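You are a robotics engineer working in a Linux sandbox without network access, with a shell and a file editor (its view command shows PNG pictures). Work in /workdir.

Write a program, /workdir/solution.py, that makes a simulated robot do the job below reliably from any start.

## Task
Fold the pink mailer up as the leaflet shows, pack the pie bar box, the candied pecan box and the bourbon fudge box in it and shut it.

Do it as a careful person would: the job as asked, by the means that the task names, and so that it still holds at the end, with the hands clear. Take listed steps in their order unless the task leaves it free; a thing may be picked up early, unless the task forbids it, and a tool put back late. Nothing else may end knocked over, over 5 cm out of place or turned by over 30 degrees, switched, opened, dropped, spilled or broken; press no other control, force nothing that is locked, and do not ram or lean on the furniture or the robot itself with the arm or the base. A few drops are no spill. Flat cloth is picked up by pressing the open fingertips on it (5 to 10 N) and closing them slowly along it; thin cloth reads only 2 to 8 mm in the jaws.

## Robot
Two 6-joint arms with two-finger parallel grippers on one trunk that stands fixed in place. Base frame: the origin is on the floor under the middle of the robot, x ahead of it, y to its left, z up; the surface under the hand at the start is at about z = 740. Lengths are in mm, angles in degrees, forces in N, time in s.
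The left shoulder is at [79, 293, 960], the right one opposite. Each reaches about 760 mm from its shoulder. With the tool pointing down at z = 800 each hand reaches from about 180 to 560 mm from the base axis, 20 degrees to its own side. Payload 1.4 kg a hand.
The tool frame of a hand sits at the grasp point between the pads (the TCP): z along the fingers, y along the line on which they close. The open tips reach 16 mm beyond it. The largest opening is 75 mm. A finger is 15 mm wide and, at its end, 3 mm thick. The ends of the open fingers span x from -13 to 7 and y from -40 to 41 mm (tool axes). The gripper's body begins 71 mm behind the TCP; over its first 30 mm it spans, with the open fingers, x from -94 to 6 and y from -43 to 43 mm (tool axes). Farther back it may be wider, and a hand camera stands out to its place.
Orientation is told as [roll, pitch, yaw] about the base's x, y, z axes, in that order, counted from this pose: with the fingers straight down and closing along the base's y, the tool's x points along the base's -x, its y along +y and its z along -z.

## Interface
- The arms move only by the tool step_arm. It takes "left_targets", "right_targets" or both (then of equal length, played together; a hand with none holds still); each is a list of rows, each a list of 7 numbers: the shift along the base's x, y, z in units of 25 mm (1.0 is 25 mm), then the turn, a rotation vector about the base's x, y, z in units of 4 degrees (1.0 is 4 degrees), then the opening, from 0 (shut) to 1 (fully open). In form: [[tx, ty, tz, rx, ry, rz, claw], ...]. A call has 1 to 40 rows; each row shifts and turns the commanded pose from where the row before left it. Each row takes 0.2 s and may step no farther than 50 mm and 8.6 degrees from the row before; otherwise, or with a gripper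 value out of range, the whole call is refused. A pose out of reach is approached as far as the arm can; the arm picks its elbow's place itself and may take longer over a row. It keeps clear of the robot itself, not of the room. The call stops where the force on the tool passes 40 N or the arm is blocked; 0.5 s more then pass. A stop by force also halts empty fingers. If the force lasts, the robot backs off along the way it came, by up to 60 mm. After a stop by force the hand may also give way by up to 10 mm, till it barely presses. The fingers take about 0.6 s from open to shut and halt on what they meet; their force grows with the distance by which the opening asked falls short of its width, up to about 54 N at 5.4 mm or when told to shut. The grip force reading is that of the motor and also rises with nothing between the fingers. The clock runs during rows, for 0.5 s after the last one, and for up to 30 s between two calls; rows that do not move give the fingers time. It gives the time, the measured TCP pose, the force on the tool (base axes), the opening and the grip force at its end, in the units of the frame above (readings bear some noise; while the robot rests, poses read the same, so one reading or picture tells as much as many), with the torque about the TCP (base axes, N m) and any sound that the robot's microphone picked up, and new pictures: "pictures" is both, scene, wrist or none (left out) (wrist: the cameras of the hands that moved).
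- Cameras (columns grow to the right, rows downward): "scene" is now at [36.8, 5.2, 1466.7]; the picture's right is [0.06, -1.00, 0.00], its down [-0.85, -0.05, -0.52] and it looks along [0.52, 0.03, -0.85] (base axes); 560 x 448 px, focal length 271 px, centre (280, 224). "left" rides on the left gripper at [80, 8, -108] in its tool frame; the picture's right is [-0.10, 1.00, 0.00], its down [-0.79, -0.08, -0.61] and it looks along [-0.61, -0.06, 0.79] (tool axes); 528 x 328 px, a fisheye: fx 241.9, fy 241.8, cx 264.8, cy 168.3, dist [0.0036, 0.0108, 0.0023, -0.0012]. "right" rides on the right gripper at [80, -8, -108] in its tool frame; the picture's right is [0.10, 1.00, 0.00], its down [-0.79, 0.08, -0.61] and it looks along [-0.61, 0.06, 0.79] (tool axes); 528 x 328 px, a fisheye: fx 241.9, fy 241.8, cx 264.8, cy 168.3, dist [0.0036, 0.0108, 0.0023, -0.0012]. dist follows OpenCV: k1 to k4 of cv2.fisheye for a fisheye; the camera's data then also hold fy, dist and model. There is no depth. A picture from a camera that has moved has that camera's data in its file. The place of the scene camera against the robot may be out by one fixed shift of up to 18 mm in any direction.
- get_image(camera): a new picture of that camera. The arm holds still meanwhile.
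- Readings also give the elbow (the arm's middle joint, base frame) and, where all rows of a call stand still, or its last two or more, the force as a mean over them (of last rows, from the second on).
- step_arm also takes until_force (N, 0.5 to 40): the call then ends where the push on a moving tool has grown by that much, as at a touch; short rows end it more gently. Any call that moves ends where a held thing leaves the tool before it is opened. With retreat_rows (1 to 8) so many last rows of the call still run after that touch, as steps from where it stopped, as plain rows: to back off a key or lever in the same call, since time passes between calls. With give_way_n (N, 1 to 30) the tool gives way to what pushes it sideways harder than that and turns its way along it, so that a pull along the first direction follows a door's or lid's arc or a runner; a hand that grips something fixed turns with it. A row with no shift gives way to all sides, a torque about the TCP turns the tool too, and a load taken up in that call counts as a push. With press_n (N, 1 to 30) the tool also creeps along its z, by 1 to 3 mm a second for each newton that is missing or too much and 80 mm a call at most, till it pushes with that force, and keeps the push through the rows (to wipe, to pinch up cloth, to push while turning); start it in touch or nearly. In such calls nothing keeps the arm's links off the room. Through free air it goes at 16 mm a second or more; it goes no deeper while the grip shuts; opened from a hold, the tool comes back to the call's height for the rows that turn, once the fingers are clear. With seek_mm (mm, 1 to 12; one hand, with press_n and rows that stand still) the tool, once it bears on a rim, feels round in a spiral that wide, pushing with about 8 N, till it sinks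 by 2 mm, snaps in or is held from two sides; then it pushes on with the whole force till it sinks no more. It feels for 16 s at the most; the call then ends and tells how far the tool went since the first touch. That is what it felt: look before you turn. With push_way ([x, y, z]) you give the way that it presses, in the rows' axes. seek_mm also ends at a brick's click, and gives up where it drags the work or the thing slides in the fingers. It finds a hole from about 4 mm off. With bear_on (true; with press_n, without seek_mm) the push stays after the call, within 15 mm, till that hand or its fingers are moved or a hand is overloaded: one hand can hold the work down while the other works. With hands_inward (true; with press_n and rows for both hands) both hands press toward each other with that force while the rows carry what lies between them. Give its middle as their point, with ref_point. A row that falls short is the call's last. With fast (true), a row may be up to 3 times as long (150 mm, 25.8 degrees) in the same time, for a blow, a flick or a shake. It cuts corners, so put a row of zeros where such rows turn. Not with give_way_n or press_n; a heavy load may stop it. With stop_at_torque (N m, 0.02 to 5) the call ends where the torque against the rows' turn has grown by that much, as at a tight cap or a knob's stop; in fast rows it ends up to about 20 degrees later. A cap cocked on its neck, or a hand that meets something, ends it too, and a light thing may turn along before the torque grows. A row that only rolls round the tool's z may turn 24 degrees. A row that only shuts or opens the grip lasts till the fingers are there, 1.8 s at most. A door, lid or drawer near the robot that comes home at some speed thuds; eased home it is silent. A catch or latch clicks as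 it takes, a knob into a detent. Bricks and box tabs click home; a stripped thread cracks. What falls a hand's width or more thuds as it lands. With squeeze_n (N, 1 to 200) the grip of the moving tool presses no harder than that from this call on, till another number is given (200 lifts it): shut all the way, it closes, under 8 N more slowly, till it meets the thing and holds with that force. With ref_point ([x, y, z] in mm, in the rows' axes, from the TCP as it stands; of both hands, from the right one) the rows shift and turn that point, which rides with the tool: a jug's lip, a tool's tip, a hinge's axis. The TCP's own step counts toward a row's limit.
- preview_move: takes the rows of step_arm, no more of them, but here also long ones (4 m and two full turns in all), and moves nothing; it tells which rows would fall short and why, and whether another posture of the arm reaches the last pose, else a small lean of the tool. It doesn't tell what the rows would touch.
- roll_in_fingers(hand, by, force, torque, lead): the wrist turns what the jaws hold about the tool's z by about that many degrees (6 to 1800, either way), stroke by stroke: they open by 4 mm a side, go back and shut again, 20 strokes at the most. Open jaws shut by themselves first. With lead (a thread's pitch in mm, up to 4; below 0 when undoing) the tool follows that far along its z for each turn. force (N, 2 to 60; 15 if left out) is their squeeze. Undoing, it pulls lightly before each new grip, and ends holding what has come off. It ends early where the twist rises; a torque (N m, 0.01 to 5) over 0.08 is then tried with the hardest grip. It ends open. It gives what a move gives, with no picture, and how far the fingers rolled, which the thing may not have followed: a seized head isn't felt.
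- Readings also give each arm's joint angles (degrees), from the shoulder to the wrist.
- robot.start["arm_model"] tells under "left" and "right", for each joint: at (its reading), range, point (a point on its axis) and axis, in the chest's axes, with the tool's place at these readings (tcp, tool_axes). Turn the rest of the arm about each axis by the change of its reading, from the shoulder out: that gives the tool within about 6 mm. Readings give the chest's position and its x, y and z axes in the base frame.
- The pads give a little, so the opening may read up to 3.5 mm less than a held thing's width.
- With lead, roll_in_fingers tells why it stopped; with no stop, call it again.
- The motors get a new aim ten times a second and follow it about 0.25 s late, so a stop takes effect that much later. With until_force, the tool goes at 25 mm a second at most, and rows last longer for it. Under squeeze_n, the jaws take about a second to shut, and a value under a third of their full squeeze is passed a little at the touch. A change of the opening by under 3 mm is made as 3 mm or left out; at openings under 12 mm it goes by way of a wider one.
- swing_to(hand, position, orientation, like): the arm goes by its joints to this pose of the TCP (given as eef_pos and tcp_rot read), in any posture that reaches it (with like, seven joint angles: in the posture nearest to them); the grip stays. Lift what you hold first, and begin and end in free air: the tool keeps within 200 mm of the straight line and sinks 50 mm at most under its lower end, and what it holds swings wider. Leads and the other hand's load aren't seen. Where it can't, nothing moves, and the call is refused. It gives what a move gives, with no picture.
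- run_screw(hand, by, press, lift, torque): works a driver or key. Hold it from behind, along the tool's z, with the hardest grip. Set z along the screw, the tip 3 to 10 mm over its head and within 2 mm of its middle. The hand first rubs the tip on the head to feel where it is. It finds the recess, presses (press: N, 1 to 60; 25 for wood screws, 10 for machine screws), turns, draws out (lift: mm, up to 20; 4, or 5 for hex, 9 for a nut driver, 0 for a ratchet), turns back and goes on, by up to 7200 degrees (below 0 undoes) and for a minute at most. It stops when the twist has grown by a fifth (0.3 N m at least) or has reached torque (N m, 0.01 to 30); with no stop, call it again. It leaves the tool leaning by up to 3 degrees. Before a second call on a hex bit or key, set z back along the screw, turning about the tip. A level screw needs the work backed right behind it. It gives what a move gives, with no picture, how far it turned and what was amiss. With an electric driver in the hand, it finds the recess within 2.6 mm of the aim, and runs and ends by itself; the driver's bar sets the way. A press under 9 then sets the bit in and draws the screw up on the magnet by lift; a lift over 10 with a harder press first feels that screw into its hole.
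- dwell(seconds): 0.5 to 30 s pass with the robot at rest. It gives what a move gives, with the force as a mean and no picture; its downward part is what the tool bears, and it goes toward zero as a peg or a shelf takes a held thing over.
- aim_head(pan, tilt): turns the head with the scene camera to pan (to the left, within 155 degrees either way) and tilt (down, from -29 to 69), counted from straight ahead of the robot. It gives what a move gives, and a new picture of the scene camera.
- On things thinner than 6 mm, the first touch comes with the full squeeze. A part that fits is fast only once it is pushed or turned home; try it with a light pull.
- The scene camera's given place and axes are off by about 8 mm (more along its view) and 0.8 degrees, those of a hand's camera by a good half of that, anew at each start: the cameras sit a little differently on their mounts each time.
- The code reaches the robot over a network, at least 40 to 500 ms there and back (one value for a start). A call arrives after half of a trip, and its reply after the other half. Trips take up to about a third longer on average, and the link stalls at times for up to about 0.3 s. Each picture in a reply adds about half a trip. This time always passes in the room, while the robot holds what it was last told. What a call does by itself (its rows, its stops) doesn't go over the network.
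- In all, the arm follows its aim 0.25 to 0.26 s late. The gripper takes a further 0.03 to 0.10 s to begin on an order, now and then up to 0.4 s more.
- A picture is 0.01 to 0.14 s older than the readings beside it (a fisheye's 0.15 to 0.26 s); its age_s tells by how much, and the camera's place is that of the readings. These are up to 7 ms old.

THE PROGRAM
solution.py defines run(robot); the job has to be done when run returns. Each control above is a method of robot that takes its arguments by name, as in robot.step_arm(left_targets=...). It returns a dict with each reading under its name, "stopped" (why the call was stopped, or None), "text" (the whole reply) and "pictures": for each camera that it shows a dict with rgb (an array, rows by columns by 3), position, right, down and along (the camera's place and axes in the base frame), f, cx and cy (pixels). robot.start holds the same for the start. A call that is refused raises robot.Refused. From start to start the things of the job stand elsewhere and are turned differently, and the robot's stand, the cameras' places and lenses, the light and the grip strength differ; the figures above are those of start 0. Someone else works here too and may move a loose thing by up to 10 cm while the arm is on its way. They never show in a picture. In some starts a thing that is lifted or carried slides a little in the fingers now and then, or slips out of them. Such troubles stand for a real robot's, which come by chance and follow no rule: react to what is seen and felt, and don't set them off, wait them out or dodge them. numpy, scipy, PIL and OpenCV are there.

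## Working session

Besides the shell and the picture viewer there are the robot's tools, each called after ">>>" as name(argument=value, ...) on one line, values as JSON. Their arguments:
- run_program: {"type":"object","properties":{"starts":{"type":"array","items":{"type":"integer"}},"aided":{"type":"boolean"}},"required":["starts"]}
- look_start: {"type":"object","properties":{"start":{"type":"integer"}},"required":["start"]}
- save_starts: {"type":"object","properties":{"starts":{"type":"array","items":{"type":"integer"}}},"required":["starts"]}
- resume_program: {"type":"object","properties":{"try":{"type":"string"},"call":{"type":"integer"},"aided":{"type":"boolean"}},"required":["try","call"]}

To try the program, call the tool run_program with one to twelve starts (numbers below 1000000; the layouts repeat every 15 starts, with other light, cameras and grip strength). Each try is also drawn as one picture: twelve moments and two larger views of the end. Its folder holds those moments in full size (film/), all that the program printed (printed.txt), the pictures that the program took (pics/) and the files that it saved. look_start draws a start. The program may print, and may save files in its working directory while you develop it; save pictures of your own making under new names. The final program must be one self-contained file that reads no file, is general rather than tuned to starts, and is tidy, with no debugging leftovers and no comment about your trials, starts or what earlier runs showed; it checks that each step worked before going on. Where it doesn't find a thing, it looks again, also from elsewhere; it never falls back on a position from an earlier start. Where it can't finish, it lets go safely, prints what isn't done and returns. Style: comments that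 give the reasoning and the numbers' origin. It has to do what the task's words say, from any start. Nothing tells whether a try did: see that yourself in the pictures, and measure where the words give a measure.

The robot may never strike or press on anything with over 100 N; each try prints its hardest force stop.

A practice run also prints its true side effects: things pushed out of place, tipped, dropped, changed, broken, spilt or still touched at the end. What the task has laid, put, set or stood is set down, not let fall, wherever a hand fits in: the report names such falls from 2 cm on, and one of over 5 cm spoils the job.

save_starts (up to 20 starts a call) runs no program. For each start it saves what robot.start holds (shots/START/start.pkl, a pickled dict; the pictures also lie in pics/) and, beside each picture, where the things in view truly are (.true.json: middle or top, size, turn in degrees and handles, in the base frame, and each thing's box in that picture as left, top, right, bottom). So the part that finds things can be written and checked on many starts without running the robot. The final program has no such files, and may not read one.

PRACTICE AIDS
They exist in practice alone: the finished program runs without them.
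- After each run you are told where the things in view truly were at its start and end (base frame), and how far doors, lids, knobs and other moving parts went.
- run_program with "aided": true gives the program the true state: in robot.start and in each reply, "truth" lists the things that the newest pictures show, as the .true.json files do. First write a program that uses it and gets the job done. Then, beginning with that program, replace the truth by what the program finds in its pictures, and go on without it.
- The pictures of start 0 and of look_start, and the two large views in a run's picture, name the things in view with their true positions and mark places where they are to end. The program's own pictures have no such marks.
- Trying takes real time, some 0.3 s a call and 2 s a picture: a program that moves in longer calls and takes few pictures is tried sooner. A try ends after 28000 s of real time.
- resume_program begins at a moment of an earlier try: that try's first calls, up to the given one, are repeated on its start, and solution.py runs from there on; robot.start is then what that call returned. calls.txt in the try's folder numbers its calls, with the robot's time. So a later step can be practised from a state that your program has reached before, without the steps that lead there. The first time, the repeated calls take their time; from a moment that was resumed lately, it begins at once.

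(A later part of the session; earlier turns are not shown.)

```bash
cd /workdir && cat src/p5.py
```

```text
# -------------------------------------------------------------------------------------- folding
# The creases are far stiffer than the card is heavy, so one hand holds the mailer down while the other folds.
# A crease springs back to about 0.55 * (farthest angle - 8 degrees), so each is bent well past its goal.


class Arc:
    """The swing of a flap about a hinge point, from direction out (0 degrees) toward direction up (90)."""

    def __init__(self, hinge, out, up=UP):
        self.hinge, self.out, self.up = V(*hinge), V(*out), V(*up)

    def along(self, t):
        return self.out * cos(t) + self.up * sin(t)

    def onward(self, t):
        return self.up * cos(t) - self.out * sin(t)

    def at(self, t, r, behind=0):
        return self.hinge + r * self.along(t) - behind * self.onward(t)


def hold(bot, s, x, y, R, force, pull=0):
    """Presses a shut hand on the card at (x, y). It touches first: loaded in the air, it would swerve."""
    z = CARD + 6 * abs(R[2, 0])         # a corner of the 12 mm wide tip touches first
    via(bot, s, bot.way((x, y, 25), R))
    via(bot, s, bot.way((x, y, z), R, F=-2 * UP), step=10, hold=1)
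    x, y, _ = bot.box.from_base(bot.tip(s))
    via(bot, s, bot.way((x, y, z), R, F=(pull, 0, -force)), step=8)
    bot.grip_point = bot.tip(s)


def follow(bot, s):
    """The holding hand yields sideways, and the mailer goes with it."""
    bot.box.state[:2] += (bot.tip(s) - bot.grip_point)[:2]
    bot.grip_point = bot.tip(s)


def lifted(bot, s, *heights):
    return [bot.here(s).but(z * UP) for z in heights]


def hold_floor(bot, s, x=6, tilt=20):
    """Holds the mailer by its floor, leaning so as to clear the front wall, the lid and the other hand."""
    R = lean(s, tilt, 32)
    via(bot, s, bot.way((-45, s * 110, 150), R), bot.way((-35, s * (tilt + 15), 110), R), bot.way((-10, s * tilt, 60), R), step=35)
    hold(bot, s, x, s * tilt, R, 17)


def leave_floor(bot, s, tilt=20):
    R = lean(s, tilt, 32)
    via(bot, s, *lifted(bot, s, 3), bot.way((-10, s * tilt, 60), R), bot.way((-38, s * (tilt + 15), 120), R),
        bot.way((-45, s * 150, 160), R))


def hold_front(bot, s, angle=91):
    """Holds the mailer down by its front wall and keeps that at this angle. The hand leans far out, or its
    wrist would push the tuck flap, and with it the back wall, away."""
    def way(angle, down=0):
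        return front_grip(bot.box.but(front=angle), s * 50, -s * 90, -s * 48, 44).but(F=-down * UP)

    seize(bot, s, way(bot.box['front']), 200)
    via(bot, s, way(angle, 3), way(angle, 13), step=6, turn=3, hold=1)


def leave_front(bot, s):
    via(bot, s, *lifted(bot, s, 2))
    let_go(bot, s)


def tuck_gap(box):
    """Height of the tuck flap's edge over the table."""
    return box.on('tuck', 308, 0, -CARD / 2)[2]


def prise_lid(bot):
    """No finger gets under the flat blank. So one is pushed against the tuck flap's edge and lifts it by
    friction until the lid's crease keeps a few degrees."""
    R = yawed(-10) @ lean(-1, 9, 10)
    hold_R = lean(1, 25, 8)
    bot.go({1: bot.way((100, -10, 50), hold_R), -1: bot.way((320, 0, 40), R, 44, -1)}, step=35, turn=8)
    hold(bot, 1, 102, -10, hold_R, 17, pull=-3)
    push = 9

    def way(p, F=(0, 0, 0)):
        return bot.way(p, R, 44, -1, F)

    via(bot, -1, way((319, 0, 15)))
    via(bot, -1, way((319, 0, 0), (0, 0, -7)), step=6, hold=1)
    via(bot, -1, way((304, 0, 0), (-5, 0, -8)), way((303, 0, 0), (-push, 0, -11)), step=5, hold=1)
    x = bot.box.from_base(bot.tip(-1, -1))[0]
    if x < 290:
        raise Failed('the fingertip did not catch the edge')
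    arc = Arc((np.clip(x, 298, 308) - 181, 0, 0), (1, 0, 0))
    for step, angles in ((5, (0, 5, 10)), (8, (17, 24, 31))):
        via(bot, -1, *[way(arc.at(t, 181), -push * arc.along(t) + 1.7 * min(1, t / 8) * arc.onward(t)) for t in angles],
            step=step)
    via(bot, -1, way(arc.at(31, 186) + 5 * UP), way(arc.at(31, 210) + 5 * UP), step=12)
    via(bot, 1, *lifted(bot, 1, 3, 50))
    bot.box['lid'] = 4
    return 'lid',


def crease_tuck(bot):
    """Gets a finger under the tuck flap and creases it: raised, it is the ramp that lets a finger under the lid."""
    arc = Arc((251, 0, 1), (1, 0, 0))
    z = np.clip(tuck_gap(bot.box) - 4, 6, 9)

    def way(t, load=1):
        R = lean(-1, np.interp(t, [30, 112], [52, 40]), 8)
        return bot.way(arc.at(t, 42, 2), R, 44, -1, load * (6 * arc.onward(t) - np.interp(t, [100, 120], [0, 2]) * arc.along(t)))

    R, hold_R = lean(-1, 52, 8), lean(1, 25, 8)
    bot.go({1: bot.way((100, -10, 50), hold_R), -1: bot.way((335, 0, 40), R, 44, -1)}, step=35, turn=8)
    hold(bot, 1, 102, -10, hold_R, 10)
    via(bot, -1, bot.way((325, 0, z), R, 44, -1), bot.way((295, 0, z), R, 44, -1), step=12)
    via(bot, 1, *lifted(bot, 1, 3, 25))
    hold(bot, 1, 200, 0, lean(1, 48, 10), 16)
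    via(bot, -1, *[way(t) for t in np.linspace(15, 112, 7)], step=12, hold=1)
    via(bot, -1, way(95, 0), way(75, 0), bot.way((300, 0, 45), R, 44, -1), bot.way((330, 0, 90), R, 44, -1), step=15)
    via(bot, 1, *lifted(bot, 1, 3, 50))
    bot.box['tuck'] = 57
    return 'tuck', 'lid'


def under_lid(t):
    """Tool axes for the right finger under the lid while that stands at t degrees."""
    return (yawed(np.interp(t, [90, 130], [-18, 0]))
            @ lean(-1, np.interp(t, [5, 30, 80, 150], [52, 72, 62, 22]), np.interp(t, [90, 150], [0, 12])))


def crease_front(bot):
    """Holds the front wall down and lifts all the rest by the lid, so that the wall rests raised afterwards."""
    arc, hold_R = Arc((-64, -15, 1), (1, 0, 0)), lean(1, 25, 8)
    bot.go({1: bot.way((-86, -10, 40), hold_R), -1: bot.way((320, -15, 60), under_lid(0))}, step=35, turn=8)
    hold(bot, 1, -86, -10, hold_R, 15)
    via(bot, -1, *[bot.way((x, -15, z), under_lid(0)) for x, z in ((290, 20), (275, 8), (245, 8))])
    via(bot, -1, *[bot.way(arc.at(t, r), under_lid(t), F=arc.onward(t)) for t, r in
                   ((2, 303), (5, 294), (10, 290), (20, 288), (30, 280), (40, 265), (50, 250), (58, 240))], step=12, hold=1)
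    via(bot, -1, *[bot.way(arc.at(t, r), under_lid(t)) for t, r in ((45, 262), (30, 285), (15, 300), (8, 320))],
        bot.way((310, -15, 50), under_lid(0)), bot.way((330, -15, 100), under_lid(0)), step=30)
    via(bot, 1, *lifted(bot, 1, 3, 50))
    bot.box = bot.box.but(front=16, lid=8)
    return 'front', 'back', 'lid'


def raise_walls(bot):
    """Folds the front wall over onto the floor and, while the left finger stays on it as the holder, the back
    wall likewise. Bent to 160 degrees they spring back to about upright."""
    front, back = Arc((-64, 25, 1), (-1, 0, 0)), Arc((64, 0, 1), (1, 0, 0))

    def left(t, load=1.):
        R = lean(1, np.interp(t, [30, 118, 150], [52, 38, 42]), 10)
        F = 5 * front.onward(t) - np.interp(t, [100, 120, 150], [0, 2, 1]) * front.along(t)
        return bot.way(front.at(t, 47, np.interp(t, [110, 140], [2, 4])), R, np.interp(t, [112, 140], [44, 0]), 1, load * F)

    def right(t, load=1.):
        r = np.interp(t, [58, 82, 112], [165, 88, 50])      # the finger slides from the lid down to the wall
        F = 300 / r * back.onward(t) - np.interp(t, [105, 125, 150], [0, 1.5, 1]) * back.along(t)
        return bot.way(back.at(t, r, 4), under_lid(t), F=load * F)

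    R, hold_R = lean(1, 52, 10), lean(-1, 42, 12)
    bot.go({1: bot.way((-150, 25, 50), R, 44, 1), -1: [bot.way((170, -15, 140), hold_R), bot.way((60, -15, 70), hold_R)]}, step=35)
    hold(bot, -1, 10, -5, hold_R, 16)
    via(bot, 1, bot.way((-142, 25, 8), R, 44, 1), bot.way((-116, 25, 8), R, 44, 1), step=12)
    via(bot, 1, *[left(t) for t in (20, 35, 50, 66, 81, 97, 112, 126, 140, 152)], step=10, hold=1)
    via(bot, 1, left(162, 3.6), step=6, hold=2)
    via(bot, 1, left(155, 2.6), step=6)
    follow(bot, -1)
    via(bot, -1, *lifted(bot, -1, 3), bot.way((60, 0, 70), hold_R),
        *[bot.way((x, 0, z), under_lid(0)) for x, z in ((290, 110), (320, 60))], hold=2)
    bot.resync(-1)
    via(bot, -1, *[bot.way((x, 0, z), under_lid(0)) for x, z in ((290, 20), (275, 8), (245, 8))])
    via(bot, -1, *[right(t) for t in (4, 12, 24, 36, 47, 58, 64, 70, 76, 82)], step=14, hold=1)
    via(bot, -1, *[right(t) for t in (92, 102, 112, 120, 132, 142, 152)], step=12, hold=1)
    R = lean(1, 42, 10)
    via(bot, 1, *[left(t, 0).but(w=0) for t in (145, 125, 105, 85)], bot.way((-120, 5, 60), R), bot.way((-220, 5, 100), R), step=15)
    via(bot, -1, right(163, 3), step=6, hold=25)
    via(bot, -1, *[right(t, 0) for t in (145, 125, 110, 95, 79)], right(79, 0).but(bot.box.axes @ V(70, 0, 10)), step=15)
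    bot.box = bot.box.but(front=92, back=90, lid=0, tuck=48)
    for side in HAND.values():
        bot.box[side + ' front ear'], bot.box[side + ' back ear'] = -33, -22       # the floor bent them back
    return 'front', 'back', 'lid', 'tuck'


def fold_ear(bot, s, end):
    """Sweeps the ear on side s of the front (end = -1) or back wall (1) to about 155 degrees.

    If its wall tips inward the ear digs into the side flap. So the finger pushes low, and the holding hand
    keeps the front wall, which is the softer one, at 80 degrees."""
    wall = 'front' if end < 0 else 'back'
    name = f'{HAND[s]} {wall} ear'
    w, start = 82 if end < 0 else min(90, bot.box[wall] + 6), min(bot.box[name], 0)
    arc = Arc((end * (64 + 13 * cos(w)), s * 100, 3 + 13 * sin(w)), (0, s, 0), (-end * sin(w), 0, cos(w)))

    def R(t):
        return yawed(s * (15 if end < 0 else np.interp(t, [0, 70, 150], [12, 22, 40]))) @ lean(s, 54)

    def way(t, load=2):
        p = arc.at(t, 44, np.interp(t, [0, 60, 120], [9, 5, 7])) + np.interp(t, [100, 150], [0, 5]) * UP
        return bot.way(p, R(t), F=load * arc.onward(t))

    hold_front(bot, -s, w) if end < 0 else hold_floor(bot, -s)
    entry = [(-115, 190, 140), (-115, 178, 40)] if end < 0 else [(20, 215, 120), (30, 192, 30), (98, 180, 18)]
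    via(bot, s, *[bot.way((x, s * y, z), R(0)) for x, y, z in entry], bot.way(arc.at(start, 44) + (end * 32, 0, 0), R(0)))
    via(bot, s, *[way(t) for t in (start, 20, 40, 60, 80, 100, 120, 140, 158 + 5 * end)], step=12, hold=3)
    # A folded ear lies over the card in every view, so the finger has to tell whether it came through.
    swept = np.linalg.norm(bot.tip(s) - bot.target[s].p) < 20
    via(bot, s, *[way(t, 0) for t in (140, 120, 100, 80)], bot.way((end * 20, s * 150, 30), R(80)),
        bot.way((0, s * 200, 110), R(0)), step=18)
    (leave_front if end < 0 else leave_floor)(bot, -s)
    bot.box[name] = 85 if swept else 35
    return name, wall


def crease_side(bot, s):
    """Rolls the mailer by its front wall onto side s, so that the table bends the side flap up at its root."""
    box = bot.box
    grip, hinge = front_grip(box, s * 55, -s * 90, 0), box.to_base((0, s * 103, 0))

    def way(a):
        Q = box.axes @ rv(-s * a, 0, 0) @ box.axes.T
        return Way(hinge + Q @ (grip.p - hinge) + min(a, 30) / 2 * UP, Q @ grip.R)

    seize(bot, s, grip, 200)
    via(bot, s, *[way(a) for a in (15, 30, 45, 60)], step=15, turn=5, hold=2)
    via(bot, s, *[way(a) for a in (45, 30, 15, 0)], step=15, turn=5, hold=1)
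    let_go(bot, s)
    box[HAND[s] + ' outer'] = 20
    return HAND[s] + ' outer',


def right_back_wall(bot, s):
    """Draws the back ear down to the floor, which brings its wall upright. Folding the ears has left the wall
    leaning, and the ear then stands so high that the inner wall cannot roll over it."""
    R, ear = square(s, 0, 46), HAND[s] + ' back ear'
    start = bot.way(bot.box.on(ear, 108, s * 134, 0), R, 34)
    swing = bot.box.but(back=92).on(ear, 108, s * 134, 0) - bot.box.on(ear, 108, s * 134, 0)
    clear = start.but(-90 * start.R[:, 2])
    via(bot, s, clear, start, step=20)
    via(bot, s, start.but(w=0), hold=4, squeeze_n=10)
    via(bot, s, start.but(bot.box.axes @ swing, w=0, F=5 * bot.box.axes @ unit(swing)), step=5, hold=8)
    here = bot.here(s).but(w=34)
    via(bot, s, here, here, clear, squeeze_n=200)


def roll_side(bot, s):
    """Stands the side wall up and rolls its inner wall over the ears until both tabs click into the floor.

    The other hand keeps the front wall upright, so that its end stops the side wall at 90 degrees; that would
    pass a leaning wall and lever the ears inward. The lower finger keeps the outer wall upright while the upper
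    one folds the inner wall over; then both pinch the double wall lightly and slide down it."""
    arc, side = Arc((-6, s * 103, 1), (0, s, 0)), HAND[s]

    def R(tilt):
        return square(s, tilt, np.interp(tilt, [16, 31], [35, 32]))

    def outside(tilt, w, z, push, lift=0):
        return bot.way((-4, s * 105, z), R(tilt), w, s, (0, -s * push, lift))

    def astride(w, z, down=0):
        return bot.way((-4, s * 99, z), R(0), w, F=-down * UP)

    def set_side(outer, top, inner):
        angles = {'outer': outer, 'top': top, 'inner': inner, 'front ear': 90, 'back ear': 90}
        bot.box = bot.box.but(front=89, back=87, **{f'{side} {name}': a for name, a in angles.items()})

    hold_front(bot, -s)
    if bot.box['back'] < 86:
        right_back_wall(bot, s)
    clicks = bot.clicks
    via(bot, s, bot.way((-15, s * 275, 120), R(30)), bot.way((-6, s * 262, 15), R(55)), bot.way((-6, s * 215, 15), R(55)))
    via(bot, s, *[bot.way(arc.at(t, r, 2), R(tilt), w, -s, 1.5 * arc.onward(t)) for t, r, tilt, w in
                  ((12, 100, 55, 0), (30, 100, 55, 0), (50, 96, 57, 15), (70, 90, 60, 34), (88, 87, 62, 36))], step=12, hold=1)
    set_side(55, 38, 72)        # as the wall would spring back
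    # Of the two creases, 7 mm apart, the first must fold all the way before the second yields; afterwards nothing
    # can bend it farther. So the upper fingertip bears only 17 mm beyond them at first.
    via(bot, s, outside(62, 36, 52, 6, -3), step=6, hold=1)
    via(bot, s, outside(56, 41, 42, 6, -7), outside(50, 40, 32, 6, -9), outside(47, 39, 29, 6, -10), step=5, turn=3, hold=3)
    via(bot, s, outside(40, 45, 29, 6, -6), outside(31, 50, 29, 6, -3), step=6, turn=3, hold=1)
    via(bot, s, outside(24, 50, 26, 5, -2), outside(16, 46, 19, 5, -2), outside(8, 42, 13, 5, -4), step=6, turn=3)
    for squeeze in (13, 17, 13, 21):
        if bot.width(s) > 10.5:
            # The tabs scrape over the floor for the last 20 degrees. Friction locks the wall against any push but
            # one at its very foot.
            via(bot, s, outside(2, 36, 9, 4, -4), step=6, turn=3, hold=1)
            via(bot, s, outside(0, 24, 9, 3), outside(0, 12, 11, 2, 1), astride(0, 13), step=4, hold=3, squeeze_n=200)
        via(bot, s, astride(17, 15), astride(17, 33), step=8)
        via(bot, s, astride(0, 33), hold=3, squeeze_n=200)
        if bot.width(s) < 10.5:
            via(bot, s, astride(0, 28, 9), astride(0, 20, 13), step=4, hold=2, squeeze_n=squeeze)
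        if bot.clicks - clicks >= 2:
            break
    if bot.clicks > clicks:
        bot.latched.add(s)
        set_side(90, 83, 97)
    here = bot.here(s).but(w=36)
    via(bot, s, here, here, bot.way((-45, s * 99, 100), R(0), 36), bot.way((-50, s * 190, 150), R(15)), step=15, squeeze_n=200)
    leave_front(bot, -s)
    return side + ' outer',


def open_lid(bot):
    """Bends the lid back so that it rests about 25 degrees beyond upright and leaves room for the hands."""
    R = lean(1, 12, 42)
    hold_front(bot, -1)
    via(bot, 1, bot.way((-50, 150, 130), R), bot.way((-10, 45, 105), R))
    via(bot, 1, *[bot.way((x, 42, z), R) for x, z in ((50, 105), (100, 122), (145, 108))], step=15, hold=8)
    via(bot, 1, bot.way((90, 42, 125), R), bot.way((-15, 45, 125), R), bot.way((-50, 150, 140), R))
    leave_front(bot, -1)
    bot.box['lid'] = -24
    return 'lid', 'tuck'


def fold_wing(bot, s):
    """Folds a lid wing flat onto the lid between the jaws; it springs back to a little over 90 degrees.

    The lid's crease is softer than the wing's, and the lid gives way until its tuck flap leans on the holding hand.
    To ease that, the finger is rolled at first so that it bears low on the wing."""
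    name, box = HAND[s] + ' wing', bot.box.but(lid=7)
    behind = -28 + min(0, bot.box['lid'] - 7)

    def way(y, ahead, w, push=(0, 0), yaw=0):
        R = yawed(s * yaw) @ rv(0, 12 + 1.5 * yaw, 0) @ lean(s, 66, 0, 90)
        return bot.way(box.on('lid', 189 - yaw / 2, s * y, ahead), R, w, 1 if R[0, 1] < 0 else -1, (-push[0], -s * push[1], 0))

    clear = bot.way((20, s * 200, 150), lean(s, 45, 15, 45))
    hold_floor(bot, -s, -5, 8)
    via(bot, s, clear, way(185, -25, 0, yaw=20), way(165, behind, 0, yaw=20), way(132, behind, 0, yaw=20))
    via(bot, s, way(132, -8, 0, (2, 0), 20), way(130, 7, 6, (3, 1), 18), way(124, 22, 24, (3, 1.5), 12),
        way(113, 32, 50, (1.5, 2), 5), way(100, 34, 64, (0, 2)), way(82, 33, 64, (0, 2)), step=12, hold=1)
    via(bot, s, way(80, 35, 38, (0, 2)), way(70, 27, 30, (0, 2)), way(66, 15, 18, (0, 1)), way(65, 2, 0), step=12, hold=9)
    via(bot, s, way(66, 20, 30), way(80, 33, 60), way(105, 33, 64), way(160, 33, 64), clear, step=14)
    leave_floor(bot, -s, 8)
    bot.box[name] = 95
    return name, 'lid'


# ------------------------------------------------------------------------- packing and shutting
# The goods lie side by side, lengthwise from front to back. The jaws cannot come near the side walls, so the
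# first two are laid near the middle and spread apart; the third goes between them. The wings come down at
# Y = 86 to 92, which leaves a gap of about 62 mm.


def middle_gap(bot):
    """Middle and width of the free strip between two packed goods."""
    low, high = sorted((good_corners(pose)[:, 1] for pose in bot.packed.values()), key=np.mean)
    return (low.max() + high.min()) / 2, high.min() - low.max()


def look_inside(bot, name):
    """A good that left the jaws on its way and is not on the table may have fallen into the mailer."""
    pose = find_good(look_from(bot, post), name, bot.box, inside=True) if name in bot.brought else None
    if pose is not None:
        pose = V(*bot.box.from_base(V(*pose[:2], TABLE))[:2], wrap(2 * (pose[2] - bot.box.pose[2])) / 2)
    if pose is None or (abs(good_corners(pose)[:, :2]) > (75, 110)).any():
        raise Failed(f'the {name} box is not to be seen')
    bot.packed[name] = pose


def pack(bot, name):
    """Lays a good in the mailer. It is there if the jaws still held it when it touched down on the floor."""
    locate_goods(bot, [other for other in GOODS if other not in bot.packed])
    if name not in bot.goods:
        return look_inside(bot, name)
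    held = pick(bot, name, (30, 24, 34))        # with these leans the hand fits between front wall and lid
    if held is None:
        return park(bot, name)
    s, fwd = held
    bot.brought.add(name)
    if len(bot.packed) == 2:
        y = middle_gap(bot)[0]
    else:
        y = 32 * (-np.sign(sum(pose[1] for pose in bot.packed.values())) or s)

    def way(x, y, z, w=0):
        return grip_way(s, V(*bot.box.to_base((x, y, 0))[:2], bot.box.pose[2]), fwd, TABLE + CARD + z).but(w=w)

    # The good stays low as long as it can, lest it slip, and passes ahead of the wing.
    path = [way(20, s * 195, 35), way(-8, s * 165, 78), way(-15, y, 78), way(0, y, 72)]
    try:
        convey(bot, s, *path, way(0, y, 30), step=20)
        for aside_by in (6, -12, None):
            if lower(bot, s, way(0, y, 0)):
                break
            if aside_by is None:
                bot.packed = {other: pose * (1, .8, 1) for other, pose in bot.packed.items()}       # spread anew
                raise Failed('the good came down on something')
            convey(bot, s, way(0, y, 30), way(0, y := y + aside_by, 30), step=8)
    except Failed:
        if holds_good(bot, s):
            convey(bot, s, bot.here(s).but((path[-1].p[2] - bot.tip(s)[2]) * UP), path[1], step=20)
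            lay_aside(bot, name, s, fwd)
        raise
    bot.packed[name] = V(0, y, 0)
    here = bot.here(s).but(w=53)
    via(bot, s, here, here, here, here.but(25 * UP), way(-5, y, 80, 53), way(-45, y, 115, 53), way(-45, s * 200, 140, 53),
        step=15, squeeze_n=200)


def spread(bot, last):
    """Opens the jaws between the first two goods and so pushes them toward the sides.

    The hand that will bring the last good does it, so that its error is the same both times. Leaning fingers
    are a wedge in plan and turn the goods, so it stands as upright as the lid allows."""
    s = 1 if bot.goods.get(last, V(0, 0))[1] > 0 else -1
    y, R = middle_gap(bot)[0], lean(s, 0, 13)

    def way(y, z, w=0):
        return bot.way((-6, y, z), R, w)

    above = [bot.way((-60, s * 200, 150), R), bot.way((-60, y, 125), R), bot.way((-25, y, 90), R)]
    via(bot, s, *above, way(y, 35))
    via(bot, s, way(y, 9), way(y / 2, 9, 16), way(0, 9, 32), way(0, 9, 47), step=8, hold=2)
    via(bot, s, way(0, 9, 38), way(0, 35, 38), *above[::-1])
    bot.packed = {name: V(0, 53 * np.sign(pose[1] - y), 0) for name, pose in bot.packed.items()}


def shut(bot):
    """Shuts the lid with the left jaws astride the tuck flap's crease while the right hand backs the mailer.

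    The front finger curls the tuck flap to 115 degrees, where it meets the wings and clears the front wall; the
    other finger bears on the lid. Then the jaws turn with the lid until the flap is behind the front wall. They
    stay narrow: if the flap's edge came to bear on the finger's face, the lid would jam."""
    def straddle(lid, tuck, r=44, push=2, onward=0):
        box, tilt = bot.box.but(lid=lid, tuck=tuck), np.interp(lid, [-27, 20, 45, 70], [34, 26, 22, 36])
        p, (Rs, _) = box.on('tuck', 251 + r, 20, -2.5), box.but((0, 0, 0)).frames()
        shutting, curling = (Rs[NAMES.index(name), :, 2] for name in ('lid', 'tuck'))
        w = (box.on('lid', 200, 20, -4) - p) @ shutting / (V(cos(tilt), 0, sin(tilt)) @ shutting)
        return bot.way(p, square(1, tilt, 25), np.clip(w, 40, 75), 1, push * curling + onward * shutting)

    def press(lid, tilt, w, force):
        return bot.way(bot.box.but(lid=lid).on('lid', 205, 20, -2.5), square(1, tilt, 25), w, -1, -force * UP)

    R = lean(-1, 58, 15)
    via(bot, -1, bot.way((220, 20, 150), R), bot.way((135, 20, 48), R), bot.way((80, 20, 38), R))
    via(bot, -1, bot.way((64, 20, 38), R), step=6, hold=1)
    lid, tuck = bot.box['lid'], bot.box['tuck']
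    first = straddle(lid, tuck, push=0)
    wide = first.but(w=min(75, first.w + 16))
    via(bot, 1, *[wide.but(bot.box.axes @ V(x, 0, z)) for x, z in ((-125, 35), (-5, 35), (5, 0))])
    curl = [straddle(a, max(t, tuck)) for a, t in ((-10, 50), (0, 60), (12, 75), (20, 88)) if a > lid]
    via(bot, 1, straddle(lid, tuck), *curl, straddle(max(lid, 28), 104), step=10, hold=1)
    via(bot, 1, straddle(40, 114, 41, 2.5, 1), straddle(50, 116, 39, 2.5, 2), step=8, hold=2, pictures='both')
    seen = bot.box.but(lid=45, tuck=116)
    scan_creases(list(bot.views().values()), seen, ['lid'])
    followed = seen['lid'] > 37         # a wing that lands on its side wall stops the lid at about 30 degrees
    if followed:
        via(bot, 1, straddle(60, 116, 37, 2.5, 3), straddle(69, 116, 36, 2.5, 3), step=8, turn=3, hold=1)
        via(bot, 1, press(72, 22, 46, 3), press(76, 6, 58, 4), step=6, turn=3, hold=1)
        via(bot, 1, press(83, -5, 60, 5), press(90, -10, 60, 10), step=5, turn=3, hold=30)
    else:
        via(bot, 1, straddle(28, 104), straddle(12, 80), straddle(0, 65).but(w=75), step=12)
    top = max(TABLE + 235 - bot.tip(1)[2], 30)
    bot.go({1: lifted(bot, 1, 4, top), -1: [bot.way((x, 20, z), R) for x, z in ((90, 40), (160, 110))]}, step=12)
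    bot.box = bot.box.but(lid=90, tuck=90) if followed else bot.box.but(lid=12, tuck=62)
    return 'lid', 'tuck'
```

```bash
cd /workdir && cat src/p6.py src/dbg.py tmp/ed.py
```

```text
# ------------------------------------------------------------------------------------- the job


def next_step(bot):
    """The first thing that the measured state still lacks: (function, its arguments, pose that it needs)."""
    box = bot.box
    flat_sides = [s for s, side in HAND.items() if box[side + ' outer'] < 35]       # a raised one hides its ears
    if len(flat_sides) == 2 and min(box['front'], box['back']) < 45:
        if box['tuck'] < 30:
            return (prise_lid if tuck_gap(box) < 8 else crease_tuck), (), ACROSS
        return (crease_front if box['front'] < 9 else raise_walls), (), ACROSS
    for s in flat_sides:
        for end, wall in ((-1, 'front'), (1, 'back')):
            if box[f'{HAND[s]} {wall} ear'] < 55:
                return fold_ear, (s, end), AHEAD
    for s in (-1, 1):
        outer = box[HAND[s] + ' outer']
        if outer < (75 if s in bot.latched else 85):        # unlatched, a side wall springs back to about 55 degrees
            return (crease_side if outer < 10 else roll_side), (s,), AHEAD
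    if len(bot.packed) < len(GOODS):
        for s, side in HAND.items():
            if box[side + ' wing'] < 80 and not bot.packed:
                return fold_wing, (s,), NEAR + (0, 0, s * 4)
        if box['lid'] > -13:
            return open_lid, (), NEAR
        name = next(name for name in GOODS if name not in bot.packed)
        return (spread if len(bot.packed) == 2 and middle_gap(bot)[1] < 52 else pack), (name,), NEAR
    if box['lid'] < 84:
        return shut, (), SHUT
    return None


def work(bot):
    while (step := next_step(bot)) is not None:
        action, arguments, pose = step
        box = bot.box
        # Lying across, the blank just fits between the robot's plate and the leaflet.
        tolerance = V(13 if pose is ACROSS else 20, 20, 6)
        if (abs(V(*(box.pose - pose)[:2], wrap(box.pose[2] - pose[2]))) > tolerance).any():
            key, most = ('move for', action.__name__, *arguments), 8
            action, arguments = (drag if box['front'] < 45 else carry), (pose,)
        else:
            key, most = (action.__name__, *arguments), 4
        bot.tries[key] += 1
        if bot.tries[key] > most:
            raise Failed(f'{key} did not work')
        bot.station = pose[2]
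        try:
            changed = action(bot, *arguments) or ()
        except Failed:
            withdraw(bot)
            changed = NAMES[1:]
        survey(bot, *(NAMES[1:] if bot.tries[key] > 1 and action not in (drag, carry) else changed))


def run(robot):
    bot = Bot(robot)
    try:
        for attempts_left in (2, 1, 0):
            try:
                calibrate(bot)
                break
            except Failed:
                if not attempts_left:
                    raise
        clear_table(bot)
        survey(bot)
        work(bot)
    except Failed as reason:
        withdraw(bot)
        print('Not finished:', reason)

# ================================================================ development harness (not in the final file)
import pickle, sys, time, traceback, base64
LOG = []; OUT = []; G = dict(n=0, truth={}, gauge=np.zeros(3), t0=time.time())
TN = {'lid': 'lid', 'tuck flap': 'tuck', 'front wall': 'front', 'back wall': 'back'}
for _sd in ('left', 'right'):
    for _a, _b in (('inner wall', 'inner'), ('wall top', 'top'), ('outer wall', 'outer'), ('lid wing', 'wing'), ('back ear', 'back ear'), ('front ear', 'front ear')): TN[_sd + ' ' + _a] = _sd + ' ' + _b
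def short(n): w = n.split(); return n[:2] if len(w) == 1 else w[0][0].upper() + (w[1][:2] if len(w) == 2 else w[1][0] + 'e')
def say(*a, loud=False):
    OUT.append(' '.join(map(str, a)))
    if loud: print(OUT[-1])
def true_box(T=None):
    b = Box(); b.tilt = 0
    for t in (T or G['truth']).values():
        if t['name'] == 'pink mailer': b.state[:3] = V(*t['centre'][:2], wrap(t['yaw'] + 90)); b.tilt = t['tilt']
        if 'now' in t and t['name'][12:] in TN: b[TN[t['name'][12:]]] = t['now']
    return b
def fmt(v): return ','.join(f'{x:.0f}' for x in v)
def state_line(b, names=None): return f"M[{fmt(b.pose)}]" + (f"t{b.tilt}" if getattr(b, 'tilt', 0) else '') + ' ' + ' '.join(f'{short(n)}{b[n]:.0f}' for n in NAMES[1:] if abs(b[n]) > 2 and (names is None or n in names))
def caller():
    f = sys._getframe(1); o = []
    while f:
        if f.f_code.co_name not in ('go', 'via', '_via', '<listcomp>', 'call', 'caller', 'convey', 'look_from', 'work', 'run', '<lambda>', 'wrapped') and f.f_code.co_name in globals(): o.append(f'{f.f_code.co_name}:{f.f_lineno}')
        f = f.f_back
    return o[0] if o else ''
class Spy:
    def __init__(s, robot): s.r = robot; s.start = robot.start; s.Refused = robot.Refused; s.bot = None
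    def __getattr__(s, name):
        def call(**kw):
            who = caller(); extra = name == 'step_arm' and 'pictures' not in kw and FILM and who.split(':')[0] in FILM and all(r[-1][:6] == [0] * 6 for k, r in kw.items() if k.endswith('targets'))
            if extra: kw['pictures'] = FILM_CAMS
            if type(s.r).__name__ == 'Fake': s.r.tag = who
            r = getattr(s.r, name)(**kw); G['n'] += 1
            if type(s.r).__name__ == 'Fake': return r
            seen = [t['name'][12:] for t in r.get('truth', [])] if r.get('pictures') else []
            if seen: G['truth'].update({t['name']: t for t in r['truth']})
            d = dict(r); d.update(n=G['n'], tag=who, T=dict(G['truth'])); d['pictures'] = {k: {**p, 'rgb': cv2.imencode('.jpg' if extra else '.png', np.ascontiguousarray(p['rgb'][..., ::-1]))[1].ravel()} for k, p in (r.get('pictures') or {}).items()}; LOG.append(d)
            b = s.bot; old = b.reply; b.reply = r; o = f"{G['n']} {who}"; tb = true_box(); ref = tb.but(tb.pose + G['gauge']) if seen else b.box
            for k in HAND:
                if HAND[k] + '_targets' in kw or r['stopped']: o += f" {HAND[k][0]}[{fmt(ref.from_base(b.tip(k)))}]F[{fmt(b.force(k) @ ref.axes)}]w{b.width(k):.0f}"
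            b.reply = old
            if seen: o += ' ' + state_line(tb, [TN.get(n) for n in seen])
            note = [l[:120] for l in r['text'].split('\n') if ' hand' in l or 'sound' in l or 'heard' in l or 'click' in l]
            say(o, *note)
            if r['stopped'] and 'held' not in r['stopped'] or 'out of reach' in r['text']: say('  !', G['n'], who, note[0][:100] if note else '', loud=True)
            return r
        return call
def snapshot(bot): return pickle.dumps({**{k: v for k, v in bot.__dict__.items() if k not in ('robot', 'reply', 'arm', 'target', 'box')}, 'offsets': {s: bot.arm[s].offsets for s in HAND}, 'state': bot.box.state, 'gauge': G['gauge'], 'n': G['n']})
def restore(bot, blob):
    d = pickle.loads(blob); bot.box = Box(); bot.box.state = d.pop('state'); G['gauge'] = d.pop('gauge'); G['n'] = d.pop('n')
    for s, o in d.pop('offsets').items(): bot.arm[s].offsets = o
    bot.__dict__.update(d); bot.packed = dict(bot.packed); bot.tries = collections.Counter(bot.tries); bot.latched = bot.latched if isinstance(bot.latched, set) else {s for s, n in bot.latched.items() if n}; bot.target = {s: post(s) for s in HAND}
_survey = survey
def survey(bot, *creases):
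    before = bot.box.state.copy(); t = time.time(); _survey(bot, *creases); last = [r for r in LOG if r.get('pictures') or r is LOG[0]][-1]; last.update(before=before, creases=creases)
    tb = true_box()
    if G['truth']:
        if not G['gauge'].any(): G['gauge'] = V(*(bot.box.pose - tb.pose)[:2], wrap(bot.box.pose[2] - tb.pose[2]))
        e = bot.box.state - tb.state; e[:3] -= G['gauge']; e[2] = wrap(e[2])
        seen = [TN.get(t['name'][12:]) for t in last.get('truth', [])]
        bad = {n: e[2 + k] for k, n in enumerate(NAMES) if k and n in seen and abs(e[2 + k]) > 6}
        say(f"== {G['n']} {G.get('step', '')} {state_line(tb)} | m{bot.matched:.2f} e[{fmt(e[:3])}]", *[f'{short(n)}{v:+.0f}' for n, v in bad.items()])
        if CHEAT:
            if abs(e[:3]).max() > 6: bot.box.state[:3] -= e[:3]
            for n, v in bad.items():
                if abs(v) > 10: bot.box[n] = tb[n]
    else: say(f"== {G['n']} {G.get('step', '')} {state_line(bot.box)} | m{bot.matched:.2f}")
    if bot.packed or 'pack' in G.get('step', ''):
        ref = tb.but(tb.pose + G['gauge']); o = f"{G['n']}   packed"
        for n in GOODS:
            t = G['truth'].get(n + ' box')
            if t: o += f" {n[:3]} T[{fmt(tb.from_base(V(*t['centre'])))},{wrap(2 * (t['yaw'] + 90 - tb.pose[2])) / 2:.0f}]t{t['tilt']}"
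            if n in bot.packed: o += f"[{fmt(bot.packed[n])}]"
        say(o)
    LOG[-1]['snap'] = snapshot(bot); G['step'] = ''
    if STOP and STOP(bot): raise SystemExit
def _wrap(f):
    def wrapped(bot, *a):
        G['step'] = f.__name__ + (str([x for x in a if not isinstance(x, np.ndarray)]) if a else ''); G.setdefault('path', []).append(G['step'].replace('[]', '').replace(' ', ''))
        try: return f(bot, *a)
        except Failed as e: G['step'] += ' FAILED'; say('  FAILED', G['n'], G['step'], str(e)[:70], loud=True); raise
    wrapped.__name__ = f.__name__; return wrapped
for _n in 'calibrate park drag carry prise_lid crease_tuck crease_front raise_walls fold_ear crease_side roll_side open_lid fold_wing pack spread shut press_lid reopen'.split():
    if _n in globals(): globals()[_n] = _wrap(globals()[_n])
_locate = locate_goods
def locate_goods(bot, names):
    _locate(bot, names); o = f"-- {G['n']} goods"
    for n in names:
        t = G['truth'].get(n + ' box'); p = bot.goods.get(n)
        o += f" {n[:3]} " + ('NONE' if p is None else f'[{fmt(p)}]') + (f"e[{fmt([*(p[:2] - t['centre'][:2]), wrap(2 * (p[2] - t['yaw'] - 90)) / 2])}]" if t and p is not None else '')
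    say(o); LOG[-1]['snap0'] = snapshot(bot)
_run, _Bot = run, Bot
def Bot(robot): robot.bot = _Bot(robot); return robot.bot
def run(robot):
    spy = Spy(robot)
    try:
        if RESUME:
            bot = Bot(spy); restore(bot, base64.b64decode(RESUME))
            try: survey(bot, *NAMES[1:]); work(bot)
            except Failed as e: print('Not finished:', e)
        else: _run(spy)
    except SystemExit: pass
    except Exception: print(traceback.format_exc()[-900:])
    finally:
        if type(robot).__name__ != 'Fake':
            pickle.dump(LOG, open('log.pkl', 'wb')); open('trace.txt', 'w').write('\n'.join(OUT) + '\n')
CHEAT = True; FILM = (); FILM_CAMS = 'scene'; RESUME = None; STOP = None
_scan = scan_creases
def scan_creases(views, box, names):
    _scan(views, box, names)
    if sys._getframe(1).f_code.co_name != 'survey': say(G['n'], 'scan', state_line(box, names))
SPLIT = ()
_via = via
def via(bot, s, *ways, **o):
    if sys._getframe(1).f_code.co_name in SPLIT and 'hold' in o: return all([_via(bot, s, w, **o) for w in ways])
    return _via(bot, s, *ways, **o)
def sub(f,a,b):
    f='/workdir/src/'+f+'.py'; s=open(f).read(); assert s.count(a)==1,(f,a,s.count(a)); open(f,'w').write(s.replace(a,b))
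def cut(f,a,b,new):
    f='/workdir/src/'+f+'.py'; s=open(f).read(); i=s.index(a); j=s.index(b,i) if b else len(s); open(f,'w').write(s[:i]+new+s[j:])
```

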